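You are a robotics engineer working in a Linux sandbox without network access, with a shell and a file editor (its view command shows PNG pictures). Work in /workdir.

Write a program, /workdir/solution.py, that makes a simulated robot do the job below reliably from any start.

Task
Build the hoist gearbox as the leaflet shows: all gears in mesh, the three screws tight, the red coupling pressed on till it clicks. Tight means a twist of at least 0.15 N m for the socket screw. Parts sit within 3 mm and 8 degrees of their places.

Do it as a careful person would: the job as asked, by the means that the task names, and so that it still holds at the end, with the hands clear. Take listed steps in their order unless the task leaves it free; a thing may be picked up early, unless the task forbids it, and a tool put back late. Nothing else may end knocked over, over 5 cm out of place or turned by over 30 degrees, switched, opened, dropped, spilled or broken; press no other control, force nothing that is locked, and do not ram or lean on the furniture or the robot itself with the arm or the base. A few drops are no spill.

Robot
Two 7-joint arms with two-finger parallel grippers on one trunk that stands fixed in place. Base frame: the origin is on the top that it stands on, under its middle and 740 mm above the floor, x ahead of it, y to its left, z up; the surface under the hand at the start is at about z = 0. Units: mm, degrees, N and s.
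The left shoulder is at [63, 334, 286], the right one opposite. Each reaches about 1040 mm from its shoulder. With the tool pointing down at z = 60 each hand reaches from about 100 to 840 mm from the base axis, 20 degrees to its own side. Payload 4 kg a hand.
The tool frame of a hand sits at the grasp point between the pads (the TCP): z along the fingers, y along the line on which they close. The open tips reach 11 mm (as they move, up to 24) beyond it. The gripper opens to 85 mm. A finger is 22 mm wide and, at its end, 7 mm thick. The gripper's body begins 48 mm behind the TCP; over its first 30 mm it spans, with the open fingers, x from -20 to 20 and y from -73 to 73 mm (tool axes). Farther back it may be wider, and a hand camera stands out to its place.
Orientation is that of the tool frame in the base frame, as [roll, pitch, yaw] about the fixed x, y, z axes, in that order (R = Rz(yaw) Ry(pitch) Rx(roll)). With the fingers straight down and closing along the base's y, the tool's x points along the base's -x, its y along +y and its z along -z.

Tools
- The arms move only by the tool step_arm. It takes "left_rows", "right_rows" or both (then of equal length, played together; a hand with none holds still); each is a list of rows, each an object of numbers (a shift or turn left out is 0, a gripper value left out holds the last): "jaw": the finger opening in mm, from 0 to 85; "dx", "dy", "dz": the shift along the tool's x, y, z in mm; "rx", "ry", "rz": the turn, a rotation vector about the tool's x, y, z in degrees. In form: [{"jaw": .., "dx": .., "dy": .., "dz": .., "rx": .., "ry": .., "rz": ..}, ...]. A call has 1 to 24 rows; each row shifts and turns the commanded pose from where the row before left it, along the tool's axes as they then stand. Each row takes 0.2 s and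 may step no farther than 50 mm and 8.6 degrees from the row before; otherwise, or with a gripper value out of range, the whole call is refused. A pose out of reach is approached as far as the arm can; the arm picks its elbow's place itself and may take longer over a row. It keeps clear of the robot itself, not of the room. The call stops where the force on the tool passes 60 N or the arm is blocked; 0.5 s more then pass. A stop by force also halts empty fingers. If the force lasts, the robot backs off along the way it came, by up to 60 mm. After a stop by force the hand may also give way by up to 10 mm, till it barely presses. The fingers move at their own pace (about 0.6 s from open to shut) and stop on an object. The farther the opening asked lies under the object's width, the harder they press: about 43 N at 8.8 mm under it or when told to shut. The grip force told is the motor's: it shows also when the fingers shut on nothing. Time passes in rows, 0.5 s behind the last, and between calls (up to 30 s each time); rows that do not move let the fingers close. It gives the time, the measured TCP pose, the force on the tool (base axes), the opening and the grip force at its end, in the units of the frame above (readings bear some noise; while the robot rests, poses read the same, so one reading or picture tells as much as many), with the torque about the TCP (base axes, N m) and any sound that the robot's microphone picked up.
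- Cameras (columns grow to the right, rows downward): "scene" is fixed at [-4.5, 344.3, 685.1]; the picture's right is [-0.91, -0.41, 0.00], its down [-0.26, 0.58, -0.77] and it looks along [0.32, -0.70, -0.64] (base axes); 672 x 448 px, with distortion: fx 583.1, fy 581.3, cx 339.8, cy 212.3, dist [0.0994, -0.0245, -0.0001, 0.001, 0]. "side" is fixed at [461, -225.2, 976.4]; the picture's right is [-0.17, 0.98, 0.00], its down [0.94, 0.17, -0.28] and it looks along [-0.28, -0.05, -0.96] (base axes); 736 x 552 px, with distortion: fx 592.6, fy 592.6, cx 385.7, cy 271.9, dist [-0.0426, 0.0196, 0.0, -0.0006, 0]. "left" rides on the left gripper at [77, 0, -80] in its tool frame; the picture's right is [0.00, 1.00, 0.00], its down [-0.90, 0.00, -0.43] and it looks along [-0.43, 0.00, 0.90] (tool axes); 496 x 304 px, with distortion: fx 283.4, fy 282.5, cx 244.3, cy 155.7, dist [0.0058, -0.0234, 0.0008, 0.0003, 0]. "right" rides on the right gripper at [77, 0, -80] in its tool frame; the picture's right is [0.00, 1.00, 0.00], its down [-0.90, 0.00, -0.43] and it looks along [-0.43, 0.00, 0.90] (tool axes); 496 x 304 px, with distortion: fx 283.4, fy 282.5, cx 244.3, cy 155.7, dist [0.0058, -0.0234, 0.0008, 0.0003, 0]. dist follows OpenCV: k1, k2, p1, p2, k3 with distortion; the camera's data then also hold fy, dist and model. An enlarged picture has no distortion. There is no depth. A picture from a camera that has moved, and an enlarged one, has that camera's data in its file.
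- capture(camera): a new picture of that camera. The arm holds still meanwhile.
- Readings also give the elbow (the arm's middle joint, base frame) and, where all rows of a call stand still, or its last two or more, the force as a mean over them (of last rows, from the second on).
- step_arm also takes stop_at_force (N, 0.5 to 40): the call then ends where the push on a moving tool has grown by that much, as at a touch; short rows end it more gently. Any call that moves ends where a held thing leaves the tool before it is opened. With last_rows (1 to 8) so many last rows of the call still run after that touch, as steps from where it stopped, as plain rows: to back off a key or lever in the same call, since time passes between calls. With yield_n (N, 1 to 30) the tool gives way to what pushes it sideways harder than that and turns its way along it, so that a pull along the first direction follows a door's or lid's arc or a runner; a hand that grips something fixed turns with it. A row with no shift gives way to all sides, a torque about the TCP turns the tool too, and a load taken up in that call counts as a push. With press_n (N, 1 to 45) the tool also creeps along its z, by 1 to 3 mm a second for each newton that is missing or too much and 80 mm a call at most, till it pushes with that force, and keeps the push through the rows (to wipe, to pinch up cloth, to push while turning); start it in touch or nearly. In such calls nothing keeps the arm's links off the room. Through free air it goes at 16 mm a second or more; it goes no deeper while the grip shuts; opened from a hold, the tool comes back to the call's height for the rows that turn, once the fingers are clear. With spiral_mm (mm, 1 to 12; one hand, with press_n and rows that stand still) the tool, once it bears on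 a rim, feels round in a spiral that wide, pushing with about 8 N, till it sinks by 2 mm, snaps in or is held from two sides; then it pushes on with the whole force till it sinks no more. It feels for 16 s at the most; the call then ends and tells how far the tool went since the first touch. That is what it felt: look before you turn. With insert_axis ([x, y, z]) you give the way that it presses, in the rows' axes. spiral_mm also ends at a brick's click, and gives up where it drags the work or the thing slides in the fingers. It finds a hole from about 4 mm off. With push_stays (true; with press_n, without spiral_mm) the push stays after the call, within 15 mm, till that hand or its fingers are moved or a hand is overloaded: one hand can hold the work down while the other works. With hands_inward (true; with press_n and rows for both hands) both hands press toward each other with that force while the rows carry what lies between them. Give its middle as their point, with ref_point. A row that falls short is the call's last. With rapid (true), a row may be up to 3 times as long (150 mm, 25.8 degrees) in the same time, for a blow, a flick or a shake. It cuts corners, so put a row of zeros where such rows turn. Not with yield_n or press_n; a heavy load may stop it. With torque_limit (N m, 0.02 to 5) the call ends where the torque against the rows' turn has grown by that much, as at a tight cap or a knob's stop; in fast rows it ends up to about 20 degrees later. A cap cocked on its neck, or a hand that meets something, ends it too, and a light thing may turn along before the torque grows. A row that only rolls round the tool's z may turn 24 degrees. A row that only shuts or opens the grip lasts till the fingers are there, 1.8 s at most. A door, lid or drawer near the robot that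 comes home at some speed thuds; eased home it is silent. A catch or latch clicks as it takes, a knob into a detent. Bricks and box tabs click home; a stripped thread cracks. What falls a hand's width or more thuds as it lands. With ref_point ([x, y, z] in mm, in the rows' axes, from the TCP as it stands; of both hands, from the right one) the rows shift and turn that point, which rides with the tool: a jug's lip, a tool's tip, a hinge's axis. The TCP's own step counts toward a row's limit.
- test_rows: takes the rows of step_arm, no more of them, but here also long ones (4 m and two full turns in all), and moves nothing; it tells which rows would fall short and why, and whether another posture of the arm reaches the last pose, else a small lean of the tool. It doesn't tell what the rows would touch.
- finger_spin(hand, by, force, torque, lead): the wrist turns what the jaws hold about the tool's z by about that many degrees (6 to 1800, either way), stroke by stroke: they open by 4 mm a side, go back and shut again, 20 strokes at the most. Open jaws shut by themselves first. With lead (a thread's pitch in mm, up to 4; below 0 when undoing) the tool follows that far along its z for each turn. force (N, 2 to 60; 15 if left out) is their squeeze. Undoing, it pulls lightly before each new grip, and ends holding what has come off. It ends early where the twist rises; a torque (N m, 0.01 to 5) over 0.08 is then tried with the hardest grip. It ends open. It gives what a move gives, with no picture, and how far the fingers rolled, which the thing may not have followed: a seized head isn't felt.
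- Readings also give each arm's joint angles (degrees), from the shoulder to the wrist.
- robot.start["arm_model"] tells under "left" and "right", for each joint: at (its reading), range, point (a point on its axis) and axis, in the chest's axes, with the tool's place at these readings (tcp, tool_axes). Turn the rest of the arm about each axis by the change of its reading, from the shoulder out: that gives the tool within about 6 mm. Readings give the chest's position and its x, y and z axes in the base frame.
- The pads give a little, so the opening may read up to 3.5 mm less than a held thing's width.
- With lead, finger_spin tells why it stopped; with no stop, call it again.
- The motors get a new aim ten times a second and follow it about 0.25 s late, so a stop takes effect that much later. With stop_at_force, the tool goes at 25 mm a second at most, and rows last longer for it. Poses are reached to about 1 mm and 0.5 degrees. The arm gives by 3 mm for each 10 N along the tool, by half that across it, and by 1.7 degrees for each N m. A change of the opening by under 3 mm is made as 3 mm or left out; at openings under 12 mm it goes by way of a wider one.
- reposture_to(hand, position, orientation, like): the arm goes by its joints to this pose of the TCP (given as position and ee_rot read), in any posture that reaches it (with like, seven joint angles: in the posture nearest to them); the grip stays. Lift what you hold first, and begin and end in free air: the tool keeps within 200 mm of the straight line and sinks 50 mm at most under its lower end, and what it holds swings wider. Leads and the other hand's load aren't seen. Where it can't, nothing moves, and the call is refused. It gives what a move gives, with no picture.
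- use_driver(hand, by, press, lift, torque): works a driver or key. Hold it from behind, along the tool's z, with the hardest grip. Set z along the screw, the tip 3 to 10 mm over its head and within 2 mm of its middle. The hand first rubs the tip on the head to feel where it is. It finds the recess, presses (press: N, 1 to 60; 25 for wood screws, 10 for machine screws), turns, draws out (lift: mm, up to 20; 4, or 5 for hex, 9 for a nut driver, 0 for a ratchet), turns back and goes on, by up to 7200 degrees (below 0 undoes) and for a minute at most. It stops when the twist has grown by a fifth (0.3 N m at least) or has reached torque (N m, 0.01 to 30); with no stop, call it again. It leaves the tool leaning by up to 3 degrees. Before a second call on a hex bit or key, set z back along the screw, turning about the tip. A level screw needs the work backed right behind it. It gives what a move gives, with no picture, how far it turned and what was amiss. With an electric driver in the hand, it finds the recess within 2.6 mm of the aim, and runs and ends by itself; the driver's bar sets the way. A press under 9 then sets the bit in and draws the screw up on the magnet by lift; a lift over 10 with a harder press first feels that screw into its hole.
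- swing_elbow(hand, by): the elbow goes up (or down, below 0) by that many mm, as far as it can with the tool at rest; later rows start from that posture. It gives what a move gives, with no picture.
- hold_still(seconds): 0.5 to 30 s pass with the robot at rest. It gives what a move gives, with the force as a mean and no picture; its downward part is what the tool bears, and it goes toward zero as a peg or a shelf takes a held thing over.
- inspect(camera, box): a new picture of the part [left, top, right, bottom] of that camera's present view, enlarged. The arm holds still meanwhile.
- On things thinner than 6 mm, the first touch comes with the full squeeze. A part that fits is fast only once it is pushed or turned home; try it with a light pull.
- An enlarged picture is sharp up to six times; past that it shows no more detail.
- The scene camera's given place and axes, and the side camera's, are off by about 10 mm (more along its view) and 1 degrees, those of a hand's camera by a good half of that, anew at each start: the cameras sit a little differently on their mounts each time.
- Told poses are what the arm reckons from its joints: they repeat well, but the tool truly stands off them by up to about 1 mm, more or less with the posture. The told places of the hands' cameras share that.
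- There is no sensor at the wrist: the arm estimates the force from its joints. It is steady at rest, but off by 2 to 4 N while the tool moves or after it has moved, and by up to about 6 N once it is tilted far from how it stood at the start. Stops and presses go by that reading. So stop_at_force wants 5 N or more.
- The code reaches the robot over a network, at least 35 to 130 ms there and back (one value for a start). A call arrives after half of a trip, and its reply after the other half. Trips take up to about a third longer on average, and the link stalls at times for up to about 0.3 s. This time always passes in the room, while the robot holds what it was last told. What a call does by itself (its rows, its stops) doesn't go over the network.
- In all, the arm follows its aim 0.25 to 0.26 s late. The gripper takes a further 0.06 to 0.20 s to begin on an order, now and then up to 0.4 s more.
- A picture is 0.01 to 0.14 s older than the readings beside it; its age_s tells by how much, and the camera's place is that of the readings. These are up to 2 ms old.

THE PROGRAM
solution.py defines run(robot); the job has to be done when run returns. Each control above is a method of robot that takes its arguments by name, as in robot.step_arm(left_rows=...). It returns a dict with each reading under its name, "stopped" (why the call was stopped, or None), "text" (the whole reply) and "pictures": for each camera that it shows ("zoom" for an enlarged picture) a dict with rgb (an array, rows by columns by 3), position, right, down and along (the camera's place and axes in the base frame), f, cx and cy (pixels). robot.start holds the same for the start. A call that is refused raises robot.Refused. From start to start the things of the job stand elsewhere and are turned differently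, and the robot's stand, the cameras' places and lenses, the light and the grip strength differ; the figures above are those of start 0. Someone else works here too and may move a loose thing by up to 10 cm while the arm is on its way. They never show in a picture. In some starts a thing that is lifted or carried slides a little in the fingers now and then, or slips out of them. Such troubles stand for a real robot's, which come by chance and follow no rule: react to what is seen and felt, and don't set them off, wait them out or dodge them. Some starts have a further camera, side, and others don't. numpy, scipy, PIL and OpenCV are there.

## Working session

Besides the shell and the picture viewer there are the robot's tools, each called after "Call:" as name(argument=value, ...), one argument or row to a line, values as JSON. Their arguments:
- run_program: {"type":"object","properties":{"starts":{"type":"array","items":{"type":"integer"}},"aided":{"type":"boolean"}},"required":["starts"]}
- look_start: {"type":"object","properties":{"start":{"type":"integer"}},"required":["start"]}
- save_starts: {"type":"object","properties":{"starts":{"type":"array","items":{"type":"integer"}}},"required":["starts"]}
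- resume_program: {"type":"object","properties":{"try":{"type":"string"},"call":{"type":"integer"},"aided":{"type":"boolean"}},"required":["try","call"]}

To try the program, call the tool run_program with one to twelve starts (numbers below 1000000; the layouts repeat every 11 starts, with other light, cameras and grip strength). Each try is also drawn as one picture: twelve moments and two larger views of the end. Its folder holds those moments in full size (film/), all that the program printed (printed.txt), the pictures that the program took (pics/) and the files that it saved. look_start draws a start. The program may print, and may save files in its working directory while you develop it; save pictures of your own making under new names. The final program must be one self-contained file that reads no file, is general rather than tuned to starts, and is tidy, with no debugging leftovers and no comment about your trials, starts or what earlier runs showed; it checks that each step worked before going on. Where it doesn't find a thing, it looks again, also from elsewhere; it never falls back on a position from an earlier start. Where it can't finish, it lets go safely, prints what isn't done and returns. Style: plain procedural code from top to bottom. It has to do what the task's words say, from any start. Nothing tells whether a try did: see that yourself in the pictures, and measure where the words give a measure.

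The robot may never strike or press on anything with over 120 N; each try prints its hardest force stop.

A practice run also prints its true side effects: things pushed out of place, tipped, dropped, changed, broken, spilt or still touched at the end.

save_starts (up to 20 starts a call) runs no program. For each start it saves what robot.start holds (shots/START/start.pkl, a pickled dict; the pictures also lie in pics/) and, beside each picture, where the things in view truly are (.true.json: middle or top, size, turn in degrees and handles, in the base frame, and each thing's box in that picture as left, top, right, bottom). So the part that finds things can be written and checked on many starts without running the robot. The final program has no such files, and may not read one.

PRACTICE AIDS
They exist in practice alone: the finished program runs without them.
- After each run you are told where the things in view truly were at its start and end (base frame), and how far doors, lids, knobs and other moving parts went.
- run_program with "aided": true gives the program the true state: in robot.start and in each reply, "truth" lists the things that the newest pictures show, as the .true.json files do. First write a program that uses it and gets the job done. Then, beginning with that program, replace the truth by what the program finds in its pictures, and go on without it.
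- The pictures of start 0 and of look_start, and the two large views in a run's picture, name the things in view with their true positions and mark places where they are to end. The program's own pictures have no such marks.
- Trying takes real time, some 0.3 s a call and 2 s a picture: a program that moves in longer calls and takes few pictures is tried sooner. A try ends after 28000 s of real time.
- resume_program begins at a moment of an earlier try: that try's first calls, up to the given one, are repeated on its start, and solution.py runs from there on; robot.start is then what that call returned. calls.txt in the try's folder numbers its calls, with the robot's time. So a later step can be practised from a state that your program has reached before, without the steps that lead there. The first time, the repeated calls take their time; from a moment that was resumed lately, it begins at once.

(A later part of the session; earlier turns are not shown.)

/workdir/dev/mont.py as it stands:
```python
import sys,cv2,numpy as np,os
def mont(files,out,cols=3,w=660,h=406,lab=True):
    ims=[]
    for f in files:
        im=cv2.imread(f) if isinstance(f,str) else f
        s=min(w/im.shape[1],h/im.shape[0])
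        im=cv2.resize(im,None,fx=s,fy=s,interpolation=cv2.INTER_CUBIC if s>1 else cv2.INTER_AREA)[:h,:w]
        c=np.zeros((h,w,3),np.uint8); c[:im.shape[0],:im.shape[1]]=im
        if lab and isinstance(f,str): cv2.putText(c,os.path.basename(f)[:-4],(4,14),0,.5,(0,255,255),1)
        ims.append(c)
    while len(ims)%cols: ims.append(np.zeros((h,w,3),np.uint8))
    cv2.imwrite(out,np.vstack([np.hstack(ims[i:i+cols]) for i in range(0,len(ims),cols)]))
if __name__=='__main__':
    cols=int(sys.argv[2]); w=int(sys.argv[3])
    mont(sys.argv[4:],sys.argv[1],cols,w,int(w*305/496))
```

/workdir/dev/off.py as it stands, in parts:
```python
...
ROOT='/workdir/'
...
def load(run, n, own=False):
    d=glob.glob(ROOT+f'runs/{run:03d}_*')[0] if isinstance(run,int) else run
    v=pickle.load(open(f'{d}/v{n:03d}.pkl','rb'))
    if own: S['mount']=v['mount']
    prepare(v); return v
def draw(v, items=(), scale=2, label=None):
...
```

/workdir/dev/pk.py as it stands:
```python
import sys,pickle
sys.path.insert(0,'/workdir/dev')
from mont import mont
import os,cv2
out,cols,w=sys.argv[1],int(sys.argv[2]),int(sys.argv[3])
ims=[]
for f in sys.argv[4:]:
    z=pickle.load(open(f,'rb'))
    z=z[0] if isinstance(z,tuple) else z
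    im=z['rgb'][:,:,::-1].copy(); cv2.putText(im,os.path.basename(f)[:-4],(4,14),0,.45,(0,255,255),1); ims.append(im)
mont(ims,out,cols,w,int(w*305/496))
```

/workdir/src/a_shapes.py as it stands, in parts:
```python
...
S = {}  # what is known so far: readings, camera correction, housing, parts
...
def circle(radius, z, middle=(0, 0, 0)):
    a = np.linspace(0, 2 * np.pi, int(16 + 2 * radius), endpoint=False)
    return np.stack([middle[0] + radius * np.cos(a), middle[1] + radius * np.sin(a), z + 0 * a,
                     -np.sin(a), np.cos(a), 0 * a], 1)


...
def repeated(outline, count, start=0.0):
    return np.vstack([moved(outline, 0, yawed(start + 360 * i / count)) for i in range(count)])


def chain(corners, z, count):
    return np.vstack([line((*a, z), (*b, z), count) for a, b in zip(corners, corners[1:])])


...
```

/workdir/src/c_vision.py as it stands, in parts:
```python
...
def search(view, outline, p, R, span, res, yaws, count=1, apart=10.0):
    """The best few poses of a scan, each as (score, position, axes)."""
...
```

```bash
cd /workdir && grep -E "^   #" runs/022_start1/full.txt | awk 'NR<=200 && NR%4==0' | sed -E 's/F\[.*j\[/j[/' | cut -c1-130; grep -m2 "out of reach" runs/022_start1/log.txt; for s in 1 2 3 4 5 6 7 8 9 10; do echo $s $(grep -c "out of reach" runs/022_start$s/log.txt) $(grep -E "^   #" runs/022_start$s/full.txt | sed -E 's/.* j\[([^]]*)\].*/\1/' | python3 -c "
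import sys,numpy as np
a=np.array([[int(x) for x in l.split(',')] for l in sys.stdin]); print(a.min(0),a.max(0))"); done; python3 -c "
import pickle
s=pickle.load(open('shots/1/start.pkl','rb')); print(s['arm_model']['right']); print(s['chest position'])"; sed -n '/^\[.*calibrated/,$p' runs/022_start1/log.txt | grep examine | head -60 | cut -c1-90
```

```text
   #9 [253.3, -93.4, 173.7] [179.7, -0.2, 50.8] j[63, 10, 14, 123, -3, 46, 4]  
   #17 [226.5, -90.4, 130.3] [-180.0, -15.0, 0.9] j[117, 17, 58, 138, -4, 25, -56]  
   #25 [139.9, -502.6, 189.5] [-180.0, 0.0, -65.0] j[10, -19, 59, 139, 21, 53, -30]  
   #43 [183.7, 8.8, 240.0] [-180.0, -11.9, 70.0] j[74, 4, 5, 118, 0, 47, 1]  
   #62 [222.9, -650.4, 240.3] [-179.9, -11.9, -63.0] j[-6, 4, 62, 119, -6, 47, 8]  
   #76 [102.8, -145.1, 189.5] [179.9, 0.0, 77.1] j[62, -6, -13, 137, -2, 49, 3]  
   #85 [140.2, -501.4, 189.8] [179.8, 0.1, -65.0] j[-2, -14, 52, 138, 15, 52, -21]  
   #93 [183.8, 8.6, 239.7] [179.9, -12.0, 70.2] j[62, 4, -8, 117, 1, 47, 0]  
   #103 [223.2, -650.6, 239.5] [-179.9, -12.0, -63.1] j[-10, 4, 57, 119, -6, 47, 8]  
   #115 [102.5, -145.0, 190.0] [-180.0, -0.2, 76.8] j[64, -7, -11, 137, -2, 49, 3]  
   #123 [333.7, -155.9, 63.8] [180.0, 0.1, 50.0] j[46, 28, 19, 128, -20, 26, 38]  
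   #128 [333.7, -155.8, 40.6] [180.0, 0.0, 49.9] j[44, 32, 16, 129, -23, 22, 41]  
   #133 [255.8, -89.1, 65.4] [180.0, 0.3, 40.0] j[67, 27, 22, 131, -23, 26, 13]  
   #137 [255.7, -89.9, 80.4] [180.0, 0.2, 39.9] j[70, 25, 25, 130, -22, 29, 12]  
   #146 [43.2, -141.2, 189.7] [179.9, -0.1, 95.1] j[81, -7, -12, 137, -2, 49, 3]  
   #156 [314.1, -585.1, 240.4] [-179.8, -11.9, -45.1] j[0, 4, 49, 119, -5, 47, 6]  
   #166 [281.0, -45.6, 239.4] [179.9, -12.2, 51.9] j[52, 4, 0, 118, 0, 46, 0]  
   #176 [82.8, -518.5, 189.9] [-179.9, -0.1, -83.1] j[-10, -19, 58, 139, 20, 53, -29]  
   #182 [257.0, -342.1, 29.9] [-179.9, 20.0, 0.1] j[24, 40, 37, 135, -33, 38, 41]  
   #186 [382.6, -456.4, 29.7] [-179.9, 20.0, -50.1] j[2, 51, 47, 109, -44, 64, 20] {'stop_at_force': 8} 
   #191 [139.9, -501.8, 189.9] [-179.8, 0.1, -64.9] j[47, 16, 131, 139, -15, 54, 30]  
   #199 [183.6, 9.0, 240.1] [180.0, -12.0, 69.9] j[135, 46, 113, 119, -52, 79, 62]  
   #209 [223.1, -651.1, 239.9] [-179.9, -11.9, -63.0] j[9, 29, 103, 119, -40, 62, 47]  
   #221 [102.4, -144.7, 189.6] [179.9, 0.0, 76.8] j[153, 45, 128, 139, -35, 75, 71]  
   #229 [379.1, -452.0, 64.2] [-180.0, 0.1, -20.1] j[122, -38, 132, 126, 48, 37, -45]  
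   #234 [379.2, -453.0, 41.0] [179.9, 0.1, -20.2] j[125, -40, 138, 127, 53, 33, -48]  
   #239 [289.2, -90.0, 64.9] [-179.9, 0.3, 39.9] j[175, -64, 96, 128, 72, 70, -78]  
   #243 [288.6, -89.7, 59.5] [-179.8, 0.7, 40.0] j[175, -67, 94, 128, 73, 73, -80] {'press_n': 7} right hand out of reach, approac
   #247 [297.0, -87.5, 88.5] [179.1, -0.5, 39.9] j[174, -64, 91, 126, 69, 75, -78]  
   #252 [288.3, -90.1, 64.6] [-180.0, 0.0, 40.5] j[175, -66, 94, 128, 73, 73, -80]  
   #256 [289.0, -89.7, 54.4] [-179.7, 0.1, 39.5] j[175, -70, 92, 129, 76, 76, -82] {'press_n': 7} right hand out of reach, approac
   #260 [289.4, -90.7, 78.5] [-179.8, 0.0, 39.8] j[174, -67, 90, 128, 71, 76, -80]  
   #265 [289.9, -88.9, 63.0] [-179.8, 0.0, 49.6] j[175, -71, 90, 128, 75, 79, -72]  
   #269 [288.8, -89.5, 61.2] [-180.0, -0.2, 49.6] j[175, -71, 90, 129, 75, 78, -73]  
   #273 [288.7, -89.9, 64.2] [-180.0, -0.2, 49.6] j[175, -70, 90, 128, 74, 78, -72]  
   #277 [290.2, -91.2, 123.6] [-180.0, -0.2, 49.6] j[172, -60, 86, 125, 63, 76, -65]  
   #285 [43.5, -141.0, 189.9] [-179.8, -0.4, 94.9] j[169, -20, 58, 139, 21, 53, -30]  
   #294 [418.8, -360.8, 240.1] [179.9, -12.0, -5.3] j[70, 12, 88, 119, -19, 50, 22]  
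   #301 [391.5, -469.2, 239.8] [179.7, -12.1, -22.8] j[53, 12, 88, 119, -19, 50, 22]  
   #312 [103.6, -145.1, 190.4] [-179.7, 0.1, 77.0] j[134, -13, 49, 138, 12, 51, -17]  
   #320 [288.4, -89.6, 86.1] [180.0, -0.1, 49.6] j[176, -50, 105, 127, 62, 57, -59]  
   #329 [194.6, -196.5, 190.5] [-179.8, 0.3, 45.2] j[124, -22, 61, 138, 23, 55, -34]  
   #336 [354.1, -123.6, 239.9] [179.9, -12.2, 34.9] j[109, 8, 84, 120, -14, 48, 16]  
   #349 [390.8, -469.7, 238.7] [-179.9, -12.2, -23.2] j[53, 13, 90, 120, -20, 50, 24]  
   #367 [228.4, -244.5, 189.6] [180.0, 0.0, 26.8] j[108, -23, 61, 139, 25, 56, -36]  
   #375 [140.3, -347.8, 44.8] [179.8, 35.8, -10.1] j[124, -64, 116, 143, 51, 61, -68]  
   #379 [383.2, -460.1, 52.5] [179.8, 36.0, -60.0] j[110, -68, 118, 96, 33, 76, -61]  
   #383 [383.3, -460.1, 63.4] [179.8, 35.9, -60.1] j[109, -67, 117, 96, 32, 77, -62]  
   #391 [42.7, -140.9, 189.5] [180.0, 0.0, 94.8] j[128, -9, 29, 138, 6, 50, -8]  
   #404 [314.0, -584.4, 239.5] [179.9, -12.0, -45.0] j[29, 11, 86, 119, -17, 49, 21]  
   #243 right hand out of reach, approached as far as the arm can: row 2 (row 2: joint 1 at its end (1 is at the shoulder); short by 0.0 mm and 0.0 degrees)
   #244 right hand out of reach, approached as far as the arm can: row 2 (row 2: joint 1 at its end (1 is at the shoulder); short by 0.0 mm and 0.0 degrees)
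1 24 [-14 -75 -19 96 -52 19 -87] [176 51 140 143 81 89 95]
2 0 [-39 -12 -41 102 -30 10 -96] [ 88 45 46 140 50 70 93]
3 0 [-50 -13 -42 102 -34 11 -96] [ 93 52 56 143 43 69 95]
4 0 [-46 -19 -39 103 -51 10 -96] [114 55 58 143 44 72 95]
5 0 [-51 -14 -51 102 -14 10 -89] [ 86 52 45 143 30 70 75]
6 0 [-32 -9 -59 102 -8 10 -96] [ 74 44 30 141 34 73 63]
7 0 [-39 -24 -38 103 -54 12 -80] [103 50 73 141 22 74 83]
8 0 [-42 -9 -58 102 -34 10 -96] [ 73 50 32 142 44 73 95]
9 0 [-52 -10 -54 102 -15 10 -94] [ 78 44 35 142 30 72 67]
10 0 [-34 -17 -57 102 -15 11 -95] [ 76 45 49 142 32 73 65]
{'at': [28.47, 18.77, 63.98, 96.12, -17.41, 75.95, -141.41], 'range': [[-175.0, 175.0], [-126.0, 126.0], [-175.0, 175.0], [2.0, 145.0], [-175.0, 175.0], [-117.0, 117.0], [-175.0, 175.0]], 'point': [[60.0, -330.0, -128.3], [62.6, -334.7, 0.0], [125.1, -308.1, 199.2], [188.0, -270.8, 396.6], [349.6, -391.8, 344.4], [430.1, -455.8, 318.9], [430.5, -455.6, 151.4]], 'axis': [[0.0, 0.0, 1.0], [-0.4767, 0.8791, 0.0], [-0.2828, -0.1534, -0.9468], [0.5389, 0.7912, -0.2891], [-0.7588, 0.605, 0.2413], [0.6237, 0.7817, 0.0013], [-0.0019, -0.0001, 1.0]], 'slides': [False, False, False, False, False, False, False], 'tcp': [430.8, -455.6, 9.4], 'tool_axes': [[-1.0, -0.0001, -0.0019], [-0.0001, 1.0, 0.0001], [0.0019, 0.0001, -1.0]]}
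[0.0, 0.1, 286.0]
[27 t53] examine planet 13 0.95 [ 111.49 -249.66   -0.18] 3.90 True
[28 t53] examine coupling 14 0.67 [ 266.84 -499.25   -0.23] 35.89 True
[29 t53] examine sun 15 0.88 [ 187.44 -476.72   -0.27] -5.82 True
[30 t53] examine bush 16 0.89 [ 251.56 -341.71    0.04] -0.00 True
[31 t53] examine bush 17 0.83 [ 132.   -346.85    0.09] -0.00 True
[34 t61] examine planet 19 1.00 [ 214.85 -267.94   -0.29] 3.00 True
[35 t61] examine planet 20 0.92 [ 158.08 -159.69   -0.13] 4.76 True
[36 t61] examine bush 21 0.88 [ 213.9  -189.41    0.04] 0.00 True
[39 t66] examine bush 23 0.17 [ 139.59 -333.73   -0.01] 0.00 True
[42 t69] examine bush 25 0.15 [ 126.37 -328.94    0.  ] -0.00 False
[45 t73] examine bush 27 0.31 [405.57 -82.7   -0.03] -0.00 False
[48 t76] examine cover 29 0.83 [ 389.78 -270.18   -0.1 ] -0.06 True
[49 t76] examine screw 30 0.61 [ 394.57 -115.     10.  ] 0.00 False
[50 t76] examine screw 31 0.80 [394.59 -74.96  10.07] -0.00 False
[51 t76] examine screw 32 0.80 [394.56 -34.98  10.04] -0.00 False
[52 t76] examine bush 33 0.30 [394.18 -72.4   -0.  ] -0.00 True
[53 t76] examine bush 34 0.22 [ 394.89 -115.52   -0.02] 0.00 True
[54 t76] examine bush 35 0.23 [394.95 -32.62  -0.01] -0.00 True
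[55 t76] examine bush 36 0.78 [ 333.86 -155.68    0.03] -0.00 True
[58 t83] examine ring 38 1.00 [ 383.03 -459.79   -0.45] -2.73 False
[61 t86] examine ring 40 0.96 [ 383.06 -459.33   -0.84] -2.71 True
[68 t92] examine screw 44 0.77 [ 394.82 -115.16   10.  ] 0.00 False
[69 t92] examine screw 45 0.71 [394.74 -75.17   9.99] 0.00 False
[70 t92] examine screw 46 0.74 [394.72 -35.32   9.99] 0.00 False
[73 t95] examine screw 48 0.82 [394.63 -35.09  10.04] -0.00 True
[74 t95] examine screw 49 0.82 [394.78 -75.02  10.02] 0.00 False
[75 t95] examine screw 50 0.74 [ 394.8  -114.97   10.01] -0.00 False
[97 t120] examine screw 62 0.78 [394.77 -75.05  10.07] -0.00 False
[98 t120] examine screw 63 0.63 [ 394.82 -115.24   10.03] 0.00 False
[109 t131] examine screw 69 0.74 [ 394.86 -115.21   10.01] 0.00 False
[110 t131] examine screw 70 0.74 [394.78 -75.3   10.01] 0.00 False
[113 t133] examine screw 72 0.79 [394.82 -75.06  10.02] 0.00 False
[114 t133] examine screw 73 0.79 [ 394.93 -115.2    10.  ] 0.00 False
[124 t149] examine bush 78 0.95 [ 334.   -156.13    0.1 ] 0.00 True
[152 t184] examine screw 88 0.84 [394.6  -75.17  10.07] -0.00 False
[153 t184] examine screw 89 0.69 [ 394.65 -115.34    9.99] 0.00 False
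[164 t196] examine screw 95 0.74 [ 394.4  -115.09   10.01] 0.00 False
[165 t196] examine screw 96 0.73 [394.42 -75.24  10.02] 0.00 False
[168 t198] examine screw 98 0.79 [ 394.65 -115.19   10.  ] 0.00 False
[169 t198] examine screw 99 0.78 [394.62 -75.16  10.02] 0.00 False
[179 t213] examine bush 104 0.97 [ 251.74 -341.91    0.43] -0.00 True
[203 t243] examine screw 112 0.64 [ 394.81 -115.23   10.01] 0.00 False
[204 t243] examine screw 113 0.83 [394.75 -75.12  10.08] -0.00 False
[215 t254] examine screw 119 0.74 [ 394.76 -115.34   10.02] 0.00 False
[216 t254] examine screw 120 0.70 [394.7  -75.44  10.01] -0.00 False
[219 t256] examine screw 122 0.79 [395.27 -74.99  10.02] -0.00 False
[220 t256] examine screw 123 0.78 [ 395.31 -115.06   10.02] 0.00 False
[230 t270] examine bush 128 0.93 [ 378.96 -452.44   -0.13] -50.20 True
[291 t352] examine screw 139 0.68 [ 394.58 -115.06   10.01] -0.00 False
[292 t352] examine screw 140 0.85 [394.51 -74.96  10.08] -0.00 False
[305 t365] examine screw 146 0.73 [ 394.63 -114.96   10.  ] 0.00 False
[306 t365] examine screw 147 0.68 [394.56 -75.06   9.99] -0.00 False
[310 t368] examine screw 149 0.75 [394.68 -74.92  10.04] 0.00 False
[311 t368] examine screw 150 0.75 [ 394.81 -114.94   10.01] 0.00 False
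[321 t383] examine bush 155 0.50 [289.63 -88.38  21.35] 9.80 True
[324 t384] examine bush 157 0.33 [399.38 -79.5   -0.07] 0.00 False
[338 t403] examine screw 164 0.68 [ 394.56 -115.03   10.01] -0.00 False
[339 t403] examine screw 165 0.81 [394.58 -74.89  10.07] -0.00 False
[340 t403] examine bush 166 0.28 [394.25 -72.45  -0.01] -0.00 True
[341 t403] examine bush 167 0.17 [ 394.66 -115.18   -0.01] 0.00 True
```

```bash
cd /workdir && for s in 2 3 4 5 7 8 9; do echo "== $s"; sed -n '/CHECKPOINT planet3/,/CHECKPOINT sun1\|RETRY it is not at/p' runs/022_start$s/log.txt | grep -v examine | cut -c1-130; done; echo == 10; sed -n '/CHECKPOINT ring1/,/RETRY/p' runs/022_start10/log.txt | cut -c1-130
```

```text
== 2
[263 t370] CHECKPOINT planet3 call 263
[263 t370] sun phases [-0.65  0.45  0.2 ]
[269 t381] grip sun lean 20.00 twist -2.45 off [-0.02 -0.15 -0.54] [ 0.07 -0.2  -0.68] 14.10
[273 t387] push 8 False [ 293.94 -464.46   -0.38] [-0.9, 0.3, 1.3]
[281 t398] grip sun lean 0.00 twist 0.27 off [ 0.68 -0.83  0.6 ] [ 0.5  -0.96 -0.5 ] 14.10
[284 t404] in hand sun 65 0.88 [-0.44  0.24  0.07] [-0.1  -0.05 -0.22]
[286 t407] over [-0.01  0.14  0.45] [-0.08  0.16  0.21]
[287 t409] push 8 True [254.19 -90.79  24.75] [-0.1, 0.4, 1.3]
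[288 t411] push 30 False [256.34 -88.02  16.24] [-0.7, -0.2, 22.8]
[292 t415] seated sun 66 0.65 [ 0.24 -0.14 -0.86] [  0.08   0.22 139.2 ]
[292 t415] CHECKPOINT sun1 call 292
== 3
[307 t482] CHECKPOINT planet3 call 307
[307 t482] sun phases [-0.31  0.4  -0.09]
[312 t492] grip sun lean 28.00 twist 2.14 off [0.5  0.11 0.69] [ 0.39 -0.1   0.64] 13.60
   #314 stopped in row 9 (right hand): the held thing left the tool; the commanded pose is now the measured one
[314 t496] RETRY it slipped out of the fingers
[314 t496] DROPPED sun [ 158.8 -519.4  118.9]
[314 t496] CHECKPOINT drop495.8 call 314
[315 t497] sun phases [-0.31  0.4  -0.09]
[340 t537] grip sun lean 20.00 twist 2.43 off [-0.07 -0.14  0.99] [-0.16 -0.27  0.92] 13.60
[344 t544] push 8 False [ 256.75 -515.56    0.11] [-0.4, -0.7, 0.6]
[352 t554] grip sun lean 0.00 twist 3.69 off [ 0.5  -0.25  0.21] [ 0.51 -0.39  0.11] 13.60
[356 t562] in hand sun 90 0.81 [-0.41  0.18 -0.09] [ 0.13  0.08 -0.03]
[361 t569] over [0.08 0.64 0.23] [-0.08 -0.27  0.15]
[362 t571] push 8 True [255.64 -89.29  30.03] [-0.5, -0.9, -0.7]
[363 t575] wiggle 0.50 [255.71 -89.32  28.42] [-2.7, 0.1, 3.8]
[364 t577] push 30 False [256.31 -89.25  16.12] [-3.5, -2.7, 29.4]
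[368 t581] seated sun 91 0.83 [ 0.06 -0.03 -1.38] [  0.04   0.05 136.94]
[368 t581] CHECKPOINT sun1 call 368
== 4
[293 t463] CHECKPOINT planet3 call 293
[293 t463] sun phases [-0.2  -0.34  0.54]
[299 t473] grip sun lean 10.00 twist 1.47 off [ 0.4  -0.07  0.84] [ 0.36 -0.21  0.65] 14.00
[303 t479] push 8 False [ 256.04 -515.47   -0.02] [0.1, 1.1, 4.3]
[311 t491] grip sun lean 0.00 twist 3.48 off [0.33 0.27 0.49] [0.34 0.13 0.39] 14.00
[315 t498] in hand sun 68 0.92 [-0.73 -0.04  0.01] [ 0.23  0.04 -0.01]
[320 t506] over [-0.22 -0.19 -0.08] [-0.31  0.05 -0.13]
[321 t508] push 8 True [255.38 -89.7   30.12] [1.3, 0.8, -1.6]
[322 t512] wiggle 0.50 [255.3  -89.97  28.4 ] [0.3, 1.9, 6.0]
[323 t514] push 30 False [255.9  -89.17  15.9 ] [-0.8, -2.1, 29.8]
[327 t518] seated sun 69 0.83 [ 0.03 -0.02 -1.02] [ 0.03  0.15 77.9 ]
[327 t518] CHECKPOINT sun1 call 327
== 5
[276 t395] CHECKPOINT planet3 call 276
[276 t395] sun phases [-0.22 -0.26  0.48]
[281 t405] grip sun lean 28.00 twist 2.85 off [0.63 0.16 0.12] [0.5  0.12 0.07] 14.00
[285 t412] push 8 False [ 293.53 -465.58    0.07] [-0.8, -1.2, 1.8]
[294 t424] grip sun lean 0.00 twist -0.47 off [-0.42 -0.49  0.32] [-0.45 -0.35  0.52] 14.00
[297 t431] in hand sun 70 0.88 [0.47 0.75 0.02] [ 0.07  0.02 -0.07]
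[299 t434] over [ 0.   -0.2   0.02] [-0.16 -0.16 -0.25]
[300 t436] push 8 True [255.58 -90.03  28.42] [0.5, 0.1, 0.5]
[301 t438] push 30 True [262.17 -85.86  22.16] [-2.8, 0.9, -2.0]
[302 t442] wiggle 0.50 [259.43 -87.46  20.54] [4.2, 0.0, 15.7]
[303 t444] push 30 False [259.13 -87.76  13.94] [2.3, -2.5, 32.2]
[307 t448] seated sun 71 0.47 [-0.26  0.31 -0.18] [ -0.07   0.1  105.08]
[307 t448] RETRY it is not at its place
== 7
[276 t396] CHECKPOINT planet3 call 276
[276 t396] sun phases [-0.08  0.17 -0.1 ]
[282 t408] grip sun lean 28.00 twist -0.40 off [-0.37 -0.06 -0.37] [-0.49 -0.18 -0.42] 13.50
[286 t415] push 8 False [ 298.03 -475.22   -0.24] [1.8, 1.1, 1.2]
[295 t427] grip sun lean 0.00 twist 1.44 off [-0.2   0.16  0.29] [-0.25  0.08  0.19] 13.50
[298 t433] in hand sun 70 0.88 [-0.72 -0.06  0.09] [ 0.13 -0.13  0.13]
[303 t441] over [ 0.52  0.53 -0.18] [-0.01 -0.1  -0.01]
[304 t443] push 8 True [255.28 -90.18  26.72] [0.5, -0.6, 1.1]
[305 t445] push 30 False [259.6  -85.79  19.53] [1.3, -0.2, 28.2]
[307 t449] wiggle 0.50 [258.43 -86.9   19.43] [2.6, 3.1, 13.7]
[308 t451] push 30 False [258.92 -86.42  13.93] [-0.8, 1.6, 31.9]
[312 t455] seated sun 71 0.44 [0.   0.01 0.2 ] [  0.01   0.06 111.04]
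[312 t455] RETRY it is not at its place
== 8
[288 t428] CHECKPOINT planet3 call 288
[288 t428] sun phases [ 0.2  -0.08 -0.12]
[293 t438] grip sun lean 10.00 twist 0.00 off [ 0.23 -0.31  0.53] [ 0.27 -0.25  0.32] 14.10
[297 t443] push 8 False [ 251.1  -520.67   -0.66] [0.8, 0.9, -2.0]
[304 t453] grip sun lean 0.00 twist 4.62 off [ 0.56  0.03 -0.18] [ 0.5  -0.04 -0.38] 14.10
[308 t460] in hand sun 75 0.79 [ 0.31  0.1  -0.  ] [-0.07  0.1  -0.3 ]
[309 t462] over [ 0.15 -0.3  -0.26] [0.02 0.02 0.1 ]
[310 t464] push 8 False [255.16 -91.26  15.64] [-1.6, 0.4, -3.5]
[313 t468] seated sun 76 0.67 [ 0.07 -0.09 -1.25] [-0.06 -0.1  77.77]
[313 t468] CHECKPOINT sun1 call 313
== 9
[293 t432] CHECKPOINT planet3 call 293
[293 t432] sun phases [ 0.24  0.04 -0.28]
[298 t443] grip sun lean 28.00 twist 2.04 off [ 0.34  0.2  -0.47] [ 0.45  0.13 -0.53] 14.00
[302 t449] push 8 False [ 255.42 -516.39   -0.56] [-1.0, 0.2, 1.1]
[309 t459] grip sun lean 0.00 twist 4.16 off [ 0.21 -0.26  0.22] [ 0.2  -0.12  0.22] 14.00
[313 t466] in hand sun 77 0.82 [-0.36  0.46 -0.03] [ 0.05  0.03 -0.06]
[318 t474] over [-0.37 -0.2   0.28] [-0.3   0.01 -0.25]
[319 t476] push 8 True [255.01 -90.09  24.58] [-0.3, 0.0, -0.3]
[320 t478] push 30 False [256.35 -88.63  15.78] [-1.9, -2.5, 21.5]
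[324 t482] seated sun 78 0.61 [ 0.17 -0.09 -1.29] [  0.04   0.11 141.86]
[324 t482] CHECKPOINT sun1 call 324
== 10
[177 t274] CHECKPOINT ring1 call 177
[179 t277] examine planet 51 1.00 [ 207.22 -218.42   -0.14] -0.88 True
[183 t284] grip planet lean 20.00 twist 3.91 off [ 0.41 -0.15 -0.07] [ 0.26 -0.42 -0.02] 41.60
[187 t292] push 8 False [ 320.97 -400.07    0.26] [0.5, -0.1, 1.5]
[191 t297] examine planet 52 1.00 [ 321.3  -400.17   -0.29] -59.77 True
[194 t302] grip planet lean 0.00 twist -2.75 off [-0.21 -0.01 -0.02] [-0.4   0.06 -0.02] 41.60
[197 t307] in hand planet 53 0.99 [-0.45 -0.06 -0.08] [-0.    0.01  0.14]
[199 t310] over [ 0.3  -0.04 -0.21] [-0.26 -0.18  0.1 ]
[200 t312] push 8 False [288.45 -90.07  28.49] [-0.4, -1.8, 6.4]
[202 t314] push 18 False [288.69 -90.    27.09] [-1.4, -3.4, 16.5]
[206 t318] seated planet 54 0.98 [ 0.09 -0.09 10.88] [ 0.07 -0.13  9.  ]
[210 t327] push 30 True [289.5 -90.1  57. ] [0.3, -1.4, -1.0]
[210 t327] pressed planet 1.14
[214 t334] push 40 True [289.  -89.1  56. ] [-0.1, 0.4, 1.4]
[214 t334] pressed planet 0.14
[215 t335] CHECKPOINT planet1 call 215
[217 t338] examine planet 55 0.98 [ 173.6  -323.23   -0.18] -11.24 True
[220 t343] grip planet lean 28.00 twist 3.18 off [ 0.12 -0.37 -0.53] [-0.03 -0.27 -0.79] 41.60
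[224 t351] push 8 False [ 320.57 -400.67   -0.59] [-1.0, 0.0, 1.6]
[228 t355] examine planet 56 1.00 [ 320.55 -400.89   -0.22] -29.58 True
[231 t360] grip planet lean 0.00 twist 3.63 off [ 0.22 -0.65 -0.66] [ 0.4  -0.27 -0.66] 41.60
[234 t366] in hand planet 57 1.00 [-0.42  0.14 -0.09] [ 0.01 -0.04 -0.03]
[238 t372] over [ 0.1  -0.09  0.27] [-0.14 -0.27  0.06]
[239 t373] push 8 False [238.1  -60.97  28.47] [0.0, -0.3, 6.1]
[241 t375] push 18 False [238.3  -60.87  26.37] [-1.4, -2.1, 13.5]
[245 t379] seated planet 58 1.00 [-0.02  0.05  9.81] [-0.1   0.13 33.14]
[250 t391] push 30 True [238.4 -59.8  55.9] [0.6, -0.4, 1.1]
[250 t391] pressed planet 0.04
[251 t392] CHECKPOINT planet2 call 251
[253 t395] examine planet 59 1.00 [ 130.56 -243.19   -0.14] -9.18 True
[256 t400] grip planet lean 28.00 twist 5.69 off [0.08 1.04 0.1 ] [ 0.48  1.07 -0.22] 41.60
[260 t408] push 8 False [ 321.16 -400.73   -0.05] [-0.4, 0.7, 1.6]
[265 t414] examine planet 60 1.00 [ 321.57 -400.58   -0.28] -79.83 True
[269 t420] grip planet lean 0.00 twist 1.26 off [-0.48  0.45 -0.81] [-0.38  0.42 -0.71] 41.60
[272 t426] in hand planet 61 1.00 [-0.13  0.   -0.11] [-0.    0.03  0.04]
[277 t433] over [ 0.24 -0.52  0.13] [ 0.1  -0.08 -0.16]
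[278 t435] push 8 True [ 238.14 -119.7    30.43] [-0.2, -1.5, 0.1]
[279 t436] push 18 True [ 238.67 -119.46   28.93] [-0.1, -0.3, -1.8]
[280 t440] wiggle 0.50 [ 238.71 -118.81   25.33] [0.7, -2.3, 6.7]
[283 t443] seated planet 62 0.35 [ 0.24 -0.18  7.5 ] [ -0.06   0.07 -14.9 ]
[283 t443] RETRY it is not at its place
```

```bash
cd /workdir && python3 - <<'E'
import re,glob
for s in range(2,11):
    txt=open(f'runs/022_start{s}/log.txt').read().splitlines()
    print('==',s)
    cur=None
    for l in txt:
        m=re.search(r'in hand (\w+)',l)
        if m: cur=[m[1]]; continue
        if cur is None: continue
        m=re.search(r'(push|wiggle) ([\d.]+) (\w*) ?\[(.*?)\] \[(.*?)\]',l)
        if m: cur.append(f"{m[1][0]}{m[2]}{m[3][:1]} z{float(m[4].split()[2]):.1f} F{m[5].split(',')[2].strip()}")
        m=re.search(r'seated \w+ \d+ ([\d.]+) \[(.*?)\]',l)
        if m: cur.append(f"seen {m[1]} h{float(m[2].split()[2]):.1f}")
        m=re.search(r'pressed \w+ (.*)',l)
        if m: cur.append('pr'+m[1])
        if 'heard' in l: cur.append(l.split('heard')[1])
        if 'CHECKPOINT' in l or 'RETRY' in l:
            if cur[0] in('planet','ring','cover','coupling') or len(cur)>3 and cur[0]=='bush': print('  ',' | '.join(cur))
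            cur=None
E
```

```text
== 2
   ring | p8F z15.6 F1.4 | seen 0.87 h-0.5
   planet | p8F z28.3 F6.9 | p18F z26.9 F14.7 | seen 0.97 h10.2 | p30T z56.9 F5.8 | pr1.04 | p40T z56.1 F3.7 | pr0.24
   planet | p8F z27.2 F0.1 | seen 1.00 h0.2
   planet | p8F z26.8 F2.1 | seen 1.00 h0.4
   cover | p8T z63.9 F-3.4 | w0.50 z45.1 F-2.0 | w1.00 z16.4 F-2.8 | seen 0.78 h0.1
   coupling | p8T z86.9 F0.0 | p12T z82.1 F0.7 | w0.50 z82.0 F6.9 | p12T z81.2 F1.7 | w0.50 z81.2 F4.0 | seen 0.76 h5.5 | p40T z129.0 F1.0 | pr0.27
== 3
   ring | p8F z16.2 F-2.5 | seen 0.84 h0.0
   planet | p8F z27.2 F0.5 | seen 0.98 h10.1 | p30T z56.4 F1.1 | pr0.54
   planet | p8T z30.5 F-0.3 | w0.50 z29.7 F5.2 | p18F z28.4 F21.6 | w0.50 z28.1 F8.6 | seen 0.98 h12.6 | p30T z66.7 F0.4 | pr10.84 | p40T z56.3 F1.8 | pr0.44
   planet | p8F z29.2 F4.9 | p18T z26.5 F0.5 | seen 0.98 h10.2 | p30T z56.2 F0.3 | pr0.34
   cover | p8F z16.2 F-1.9 | seen 0.66 h-0.2
   coupling | p8T z87.2 F-1.2 | p12T z86.4 F-1.7 | w0.50 z84.8 F5.2 | p12T z81.6 F-2.6 | w0.50 z81.6 F4.6 | seen 0.72 h4.8 | p40T z129.0 F1.4 | pr0.27
== 4
   ring | p8F z16.4 F-2.6 | seen 0.86 h-1.1
   planet | p8T z30.6 F1.5 | w0.50 z30.1 F3.2 | p18T z28.4 F0.3 | w0.50 z28.4 F7.4 | p18F z26.6 F21.6 | seen 0.98 h9.6 | p30T z58.0 F1.9 | pr2.14 | p40T z56.2 F2.0 | pr0.34
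   planet | p8F z28.6 F5.2 | p18F z26.4 F15.3 | seen 0.96 h10.7 | p30T z56.2 F2.8 | pr0.34
   planet | p8T z29.6 F-0.4 | p18T z27.8 F0.7 | seen 0.95 h12.1 | p30T z56.2 F1.1 | pr0.34
   cover | p8F z15.9 F-2.3 | seen 0.76 h-0.1
   coupling | p8T z82.4 F-0.4 | p12T z81.4 F-0.7 | w0.50 z81.2 F7.4 | seen 0.84 h4.8 | p40T z129.1 F1.7 | pr0.37
== 5
   ring | p8F z15.6 F-3.0 | seen 0.90 h-0.5
   planet | p8F z28.3 F1.8 | p18F z26.8 F12.6 | seen 1.00 h11.0 | p30T z56.1 F-2.1 | pr0.24
   planet | p8F z27.1 F0.2 | seen 1.00 h2.4 | p30T z56.2 F-1.7 | pr0.34
   planet | p8F z29.1 F5.4 | p18T z27.0 F-1.5 | seen 0.97 h11.7 | p30T z56.2 F-0.2 | pr0.34
== 6
== 7
   ring | p8F z15.4 F-3.2 | seen 0.86 h-1.0
   planet | p8F z26.3 F-0.5 | seen 1.00 h1.6 | p30T z56.2 F1.6 | pr0.34
   planet | p8T z29.0 F-1.1 | p18F z27.4 F13.5 | seen 0.99 h10.4 | p30T z56.4 F2.8 | pr0.54
   planet | p8F z29.3 F6.9 | p18F z26.9 F17.6 | seen 0.99 h-0.4
== 8
   ring | p8F z16.1 F-5.4 | seen 0.89 h-0.7
   planet | p8T z30.8 F0.2 | w0.50 z30.3 F6.6 | p18F z27.6 F20.3 | seen 0.97 h10.8 | p30T z66.1 F1.8 | pr10.24 | p40T z56.0 F0.8 | pr0.14
   planet | p8T z29.7 F1.4 | p18F z26.9 F12.9 | seen 0.97 h10.4 | p30T z56.2 F-0.3 | pr0.34
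   planet | p8T z29.7 F-3.0 | p18F z28.2 F13.0 | w0.50 z27.8 F7.2 | seen 0.96 h11.4 | p30T z55.9 F0.8 | pr0.04
   cover | p8F z16.2 F-5.8 | seen 0.74 h0.1
   coupling | p8T z85.6 F-1.8 | p12T z81.7 F-0.1 | w0.50 z81.6 F5.2 | p12T z80.8 F-1.0 | seen 0.73 h3.8 | p40T z128.7 F0.3 | pr-0.03
== 9
   ring | p8F z16.1 F-4.9 | seen 0.81 h-0.9
   planet | p8F z26.3 F-0.9 | seen 0.99 h10.2 | p30T z56.1 F1.4 | pr0.24
   planet | p8T z30.1 F0.2 | p18F z28.1 F16.3 | seen 0.99 h12.3 | p30T z56.3 F2.1 | pr0.44
   planet | p8F z28.4 F3.9 | p18F z25.5 F12.3 | seen 0.99 h9.4 | p30T z56.1 F1.9 | pr0.24
== 10
   bush | p8F z16.6 F0.0 | seen 0.95 h1.2 | p30T z56.8 F1.4 | pr0.50
   ring | p8F z15.9 F1.0 | seen 0.90 h-0.2
   planet | p8F z28.5 F6.4 | p18F z27.1 F16.5 | seen 0.98 h10.9 | p30T z57.0 F-1.0 | pr1.14 | p40T z56.0 F1.4 | pr0.14
   planet | p8F z28.5 F6.1 | p18F z26.4 F13.5 | seen 1.00 h9.8 | p30T z55.9 F1.1 | pr0.04
   planet | p8T z30.4 F0.1 | p18T z28.9 F-1.8 | w0.50 z25.3 F6.7 | seen 0.35 h7.5
```

```bash
cd /workdir && python3 dev/pk.py v/m.png 3 600 runs/022_start5/v07{0,1}.pkl runs/022_start7/v071.pkl runs/022_start9/v078.pkl runs/022_start10/v0{54,62}.pkl
```

```text
(no output)
```

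View /workdir/v/m.png

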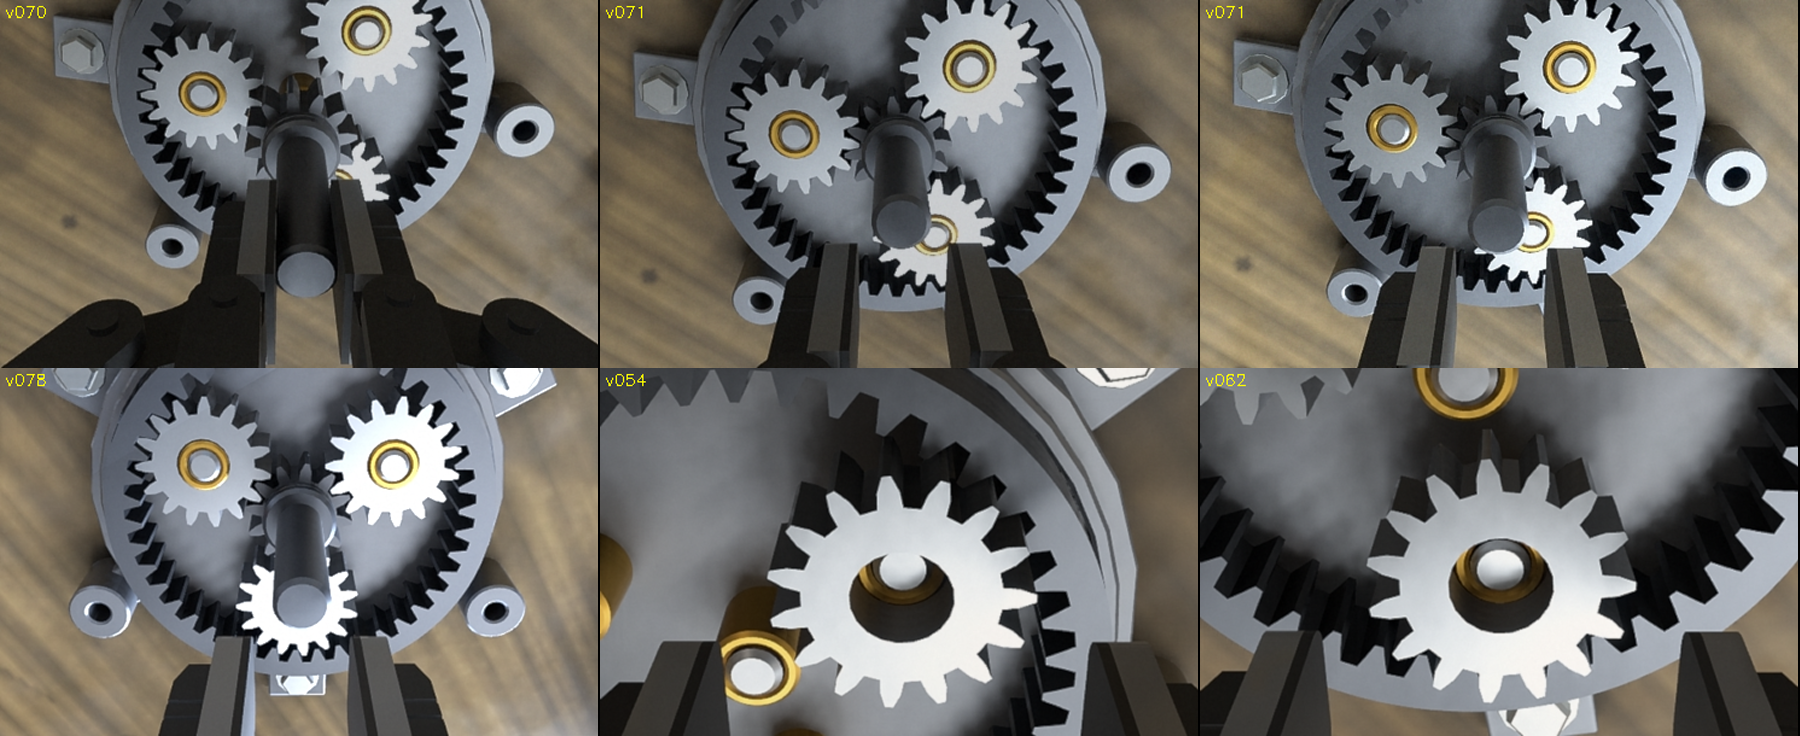

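```bash
cd /workdir && grep -E "^   #(29[7-9]|30[0-6]) " runs/022_start5/full.txt | cut -c1-150; echo; grep -E "^   #(30[2-9]|31[01]) " runs/022_start7/full.txt | cut -c1-150; echo;  grep -E "^   #(27[7-9]|28[0-3]) " runs/022_start10/full.txt | cut -c1-150; echo; tail -12 runs/022_start9/log.txt | cut -c1-150; grep -E "^   #(31[0-9]) " runs/022_start3/full.txt | cut -c1-190; sed -n '/DROPPED/,/grip sun/p' runs/022_start3/log.txt | cut -c1-120
```

```text
   #298 [255.4, -90.6, 112.0] [-179.9, 0.1, 38.6] F[-0.5, -1.2, -1.9] T[0.13, -0.08, 0.16] o14.0 g55.4 j[37, 20, -17, 127, 10, 34, -23]  
   #299 [254.2, -90.8, 111.7] [-180.0, 0.0, 38.1] F[-0.9, -2.8, -0.3] T[0.41, -0.14, 0.21] o14.0 g56.0 j[37, 20, -17, 128, 10, 34, -24]  
   #300 [254.4, -90.0, 103.9] [-180.0, 0.0, 38.1] F[0.5, 0.1, 0.5] T[-0.06, -0.1, 0.22] o14.0 g56.2 j[38, 21, -16, 128, 11, 32, -24] {'stop_at_force':
   #301 [259.5, -86.5, 97.6] [179.7, -1.2, 38.1] F[-2.8, 0.9, -2.0] T[-0.03, -0.75, 0.05] o14.0 g55.4 j[39, 22, -15, 128, 12, 30, -26] {'stop_at_force
   #302 [257.5, -88.2, 96.0] [-179.9, -0.8, 38.4] F[4.2, 0.0, 15.7] T[0.03, -0.35, 0.11] o14.0 g55.4 j[38, 22, -15, 129, 12, 30, -25] {'press_n': 15.0
   #303 [257.2, -88.5, 89.4] [-179.9, -0.8, 38.5] F[2.3, -2.5, 32.2] T[-0.11, -0.06, 0.1] o13.7 g55.8 j[39, 23, -15, 129, 12, 28, -25] {'stop_at_force
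   #304 [257.2, -88.5, 89.3] [-179.9, -0.7, 38.5] F[4.3, 0.2, 15.9] T[-0.05, -0.19, 0.08] o13.7 g56.0 j[39, 23, -15, 129, 12, 28, -25]  
   #305 [257.2, -88.6, 89.3] [-179.9, -0.7, 38.5] F[1.0, 1.1, 0.9] T[-0.12, 0.06, 0.07] o18.8 g0.1 j[39, 23, -15, 129, 12, 28, -25]  
   #306 [254.9, -90.7, 130.7] [-179.6, 0.3, 38.5] F[0.6, -2.4, -2.0] T[0.28, 0.08, 0.16] o18.8 g0.1 j[35, 18, -18, 126, 8, 38, -21]  

   #302 [254.5, -90.2, 111.5] [179.8, -0.2, 40.1] F[1.5, -0.5, -0.9] T[0.18, 0.24, 0.01] o13.5 g46.5 j[74, 20, 29, 129, -16, 34, 7]  
   #303 [255.4, -89.5, 111.9] [179.8, -0.2, 40.1] F[1.1, -0.5, -0.9] T[0.16, 0.14, -0.09] o13.5 g47.4 j[74, 20, 29, 129, -16, 35, 7]  
   #304 [255.3, -89.9, 102.6] [179.8, -0.2, 40.1] F[0.5, -0.6, 1.1] T[0.06, 0.09, -0.03] o13.5 g46.6 j[73, 21, 28, 129, -18, 33, 8] {'stop_at_force': 
   #305 [259.0, -86.2, 95.4] [179.9, -0.9, 40.1] F[1.3, -0.2, 28.2] T[-0.01, 0.04, -0.05] o13.5 g46.9 j[71, 22, 26, 130, -19, 31, 10] {'stop_at_force'
   #306 [257.9, -87.2, 95.8] [179.8, -1.2, 40.1] F[3.7, 3.9, -2.5] T[0.3, -0.23, -0.07] o13.5 g46.9 j[72, 22, 26, 130, -19, 30, 9]  
   #307 [257.9, -87.6, 95.3] [-179.9, -1.0, 39.9] F[2.6, 3.1, 13.7] T[-0.1, 0.15, -0.07] o13.5 g47.2 j[71, 22, 26, 130, -19, 30, 10] {'press_n': 15.0}
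   #308 [258.2, -87.1, 89.8] [180.0, -1.1, 39.9] F[-0.8, 1.6, 31.9] T[-0.16, -0.16, 0.0] o13.5 g46.4 j[70, 23, 25, 130, -20, 29, 10] {'stop_at_force':
   #309 [258.2, -87.1, 89.8] [180.0, -1.1, 39.9] F[1.9, 2.6, 14.1] T[-0.03, -0.21, 0.02] o13.5 g47.6 j[70, 23, 25, 130, -20, 29, 10]  
   #310 [258.3, -87.1, 89.7] [180.0, -1.1, 39.8] F[-0.2, 1.1, -0.3] T[-0.07, -0.01, 0.02] o18.9 g0.0 j[70, 23, 25, 130, -20, 29, 10]  
   #311 [255.1, -90.1, 131.6] [179.9, -0.1, 39.9] F[0.5, 1.2, -2.0] T[-0.13, 0.18, 0.06] o18.9 g0.0 j[74, 17, 29, 127, -13, 39, 4]  

   #277 [238.1, -120.2, 67.6] [179.9, -0.2, 50.8] F[0.0, 0.2, -1.6] T[-0.05, -0.16, -0.1] o41.6 g56.6 j[47, 23, -4, 137, 4, 20, -3]  
   #278 [237.9, -119.9, 60.9] [179.9, -0.2, 50.8] F[-0.2, -1.5, 0.1] T[0.1, -0.15, 0.05] o41.6 g56.5 j[47, 25, -3, 137, 5, 18, -4] {'stop_at_force': 8
   #279 [238.4, -119.7, 59.4] [179.9, -0.3, 50.8] F[-0.1, -0.3, -1.8] T[0.12, -0.18, 0.05] o41.6 g56.6 j[47, 25, -3, 137, 5, 18, -4] {'stop_at_force':
   #280 [238.5, -118.9, 55.8] [179.8, 0.0, 50.8] F[0.7, -2.3, 6.7] T[0.14, -0.09, -0.04] o41.6 g56.7 j[47, 26, -3, 137, 5, 17, -4] {'press_n': 9.0} 
   #281 [238.4, -119.0, 55.7] [179.9, 0.1, 50.9] F[0.3, -0.4, -1.0] T[-0.02, 0.0, -0.05] o47.5 g0.1 j[47, 26, -3, 137, 5, 18, -4]  
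   #282 [238.0, -119.8, 84.8] [179.9, 0.0, 50.9] F[-0.4, -0.3, -2.1] T[-0.08, 0.06, -0.18] o47.5 g0.2 j[46, 20, -4, 135, 4, 24, -3]  

[302 t449] push 8 False [ 255.42 -516.39   -0.56] [-1.0, 0.2, 1.1]
[306 t454] examine sun 76 0.85 [ 255.87 -516.56   -0.26] 40.57 True
[309 t459] grip sun lean 0.00 twist 4.16 off [ 0.21 -0.26  0.22] [ 0.2  -0.12  0.22] 14.00
[313 t466] in hand sun 77 0.82 [-0.36  0.46 -0.03] [ 0.05  0.03 -0.06]
[318 t474] over [-0.37 -0.2   0.28] [-0.3   0.01 -0.25]
[319 t476] push 8 True [255.01 -90.09  24.58] [-0.3, 0.0, -0.3]
[320 t478] push 30 False [256.35 -88.63  15.78] [-1.9, -2.5, 21.5]
[324 t482] seated sun 78 0.61 [ 0.17 -0.09 -1.29] [  0.04   0.11 141.86]
[324 t482] CHECKPOINT sun1 call 324
[326 t491] examine cover 79 0.81 [ 390.09 -270.82   -0.07] -0.12 True
[329 t498] grip cover lean 0.00 twist 49.68 off [ 0.94  0.39 -0.01] [ 0.94  0.39 -0.11] 38.00
[333 t504] push 8 False [ 389.77 -269.5     0.03] [0.0, 0.4, -0.8]
   #310 [68.6, -465.7, 106.6] [179.9, 28.3, -84.1] F[-1.2, 0.4, 1.6] T[-0.34, -0.04, 0.17] o21.8 g0.1 j[-46, 31, 53, 136, -20, 54, 33]  
   #311 [68.8, -465.9, 77.4] [179.9, 28.3, -84.1] F[-1.3, -2.4, -0.6] T[0.24, -0.06, 0.01] o21.8 g0.0 j[-50, 36, 49, 138, -25, 49, 38] {'stop_at_force': 9} 
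   #312 [69.0, -465.8, 77.5] [179.9, 28.3, -84.1] F[-1.8, -1.9, -0.4] T[0.11, -0.14, -0.06] o13.6 g48.3 j[-50, 36, 49, 138, -25, 49, 38]  
   #313 [69.2, -466.1, 89.9] [179.9, 28.2, -84.0] F[0.3, -2.2, -3.4] T[0.4, 0.25, 0.03] o13.6 g48.9 j[-48, 34, 51, 137, -23, 51, 36]  
   #314 [158.8, -519.4, 118.9] [179.8, 28.4, -59.6] F[-2.6, -1.1, -0.6] T[0.07, -0.15, -0.09] o0.0 g39.0 j[-29, 33, 46, 122, -17, 64, 27]  stopped in row 9 (right hand): the held thing left 
   #315 [158.6, -519.7, 149.6] [179.8, 28.3, -59.6] F[-1.1, -0.7, -0.9] T[0.1, -0.06, -0.07] o0.0 g39.1 j[-27, 29, 47, 120, -14, 69, 25]  
   #318 [140.3, -501.8, 190.7] [179.9, -0.1, -64.8] F[0.0, -0.4, -1.5] T[-0.12, 0.0, 0.09] o84.7 g0.1 j[-11, -12, 46, 138, 12, 51, -16]  
[314 t496] DROPPED sun [ 158.8 -519.4  118.9]
[314 t496] CHECKPOINT drop495.8 call 314
[315 t497] sun phases [-0.31  0.4  -0.09]
[317 t497] examine sun 76 0.87 [ 115.31 -499.27   -0.08] 10.62 True
[320 t502] examine coupling 78 0.72 [ 274.93 -441.82   -0.06] 46.61 True
[331 t522] examine cover 84 0.78 [ 389.69 -269.97   -0.38] -0.07 True
[332 t522] examine screw 85 0.77 [395.21 -74.97  10.09] 0.00 True
[333 t522] examine screw 86 0.72 [ 395.09 -115.26   10.03] 0.00 True
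[334 t522] examine screw 87 0.75 [395.28 -34.97  10.06] 0.00 True
[336 t530] examine sun 88 0.83 [ 115.29 -498.77   -0.09] 10.57 True
[340 t537] grip sun lean 20.00 twist 2.43 off [-0.07 -0.14  0.99] [-0.16 -0.27  0.92] 13.60
```

```bash
cd /workdir && cat > dev/x6.py <<'E'
from off import *
st,_=pickle.load(open(ROOT+'runs/022_start6/state_survey.pkl','rb'))
S.update(st); H=S['housing']
def rect(r0,r1,w,z): return chain([(r0,-w),(r1,-w),(r1,w),(r0,w)],z,14)
foot=dict(edges=repeated(np.vstack([rect(70,97,11,8),rect(70,97,11,0),circle(7.5,14,(85,0,0))]),3),rounds=[])
ims=[]
for n in range(1,12):
    v=load(ROOT+'runs/022_start6',n)
    if v['f']>300: ims.append(draw(v,[(foot,H['p'],H['R'])],2,n))
mont(ims[1:5],ROOT+'v/m.png',2,992,608)
E
cd dev && python3 x6.py
```

```text
(no output)
```

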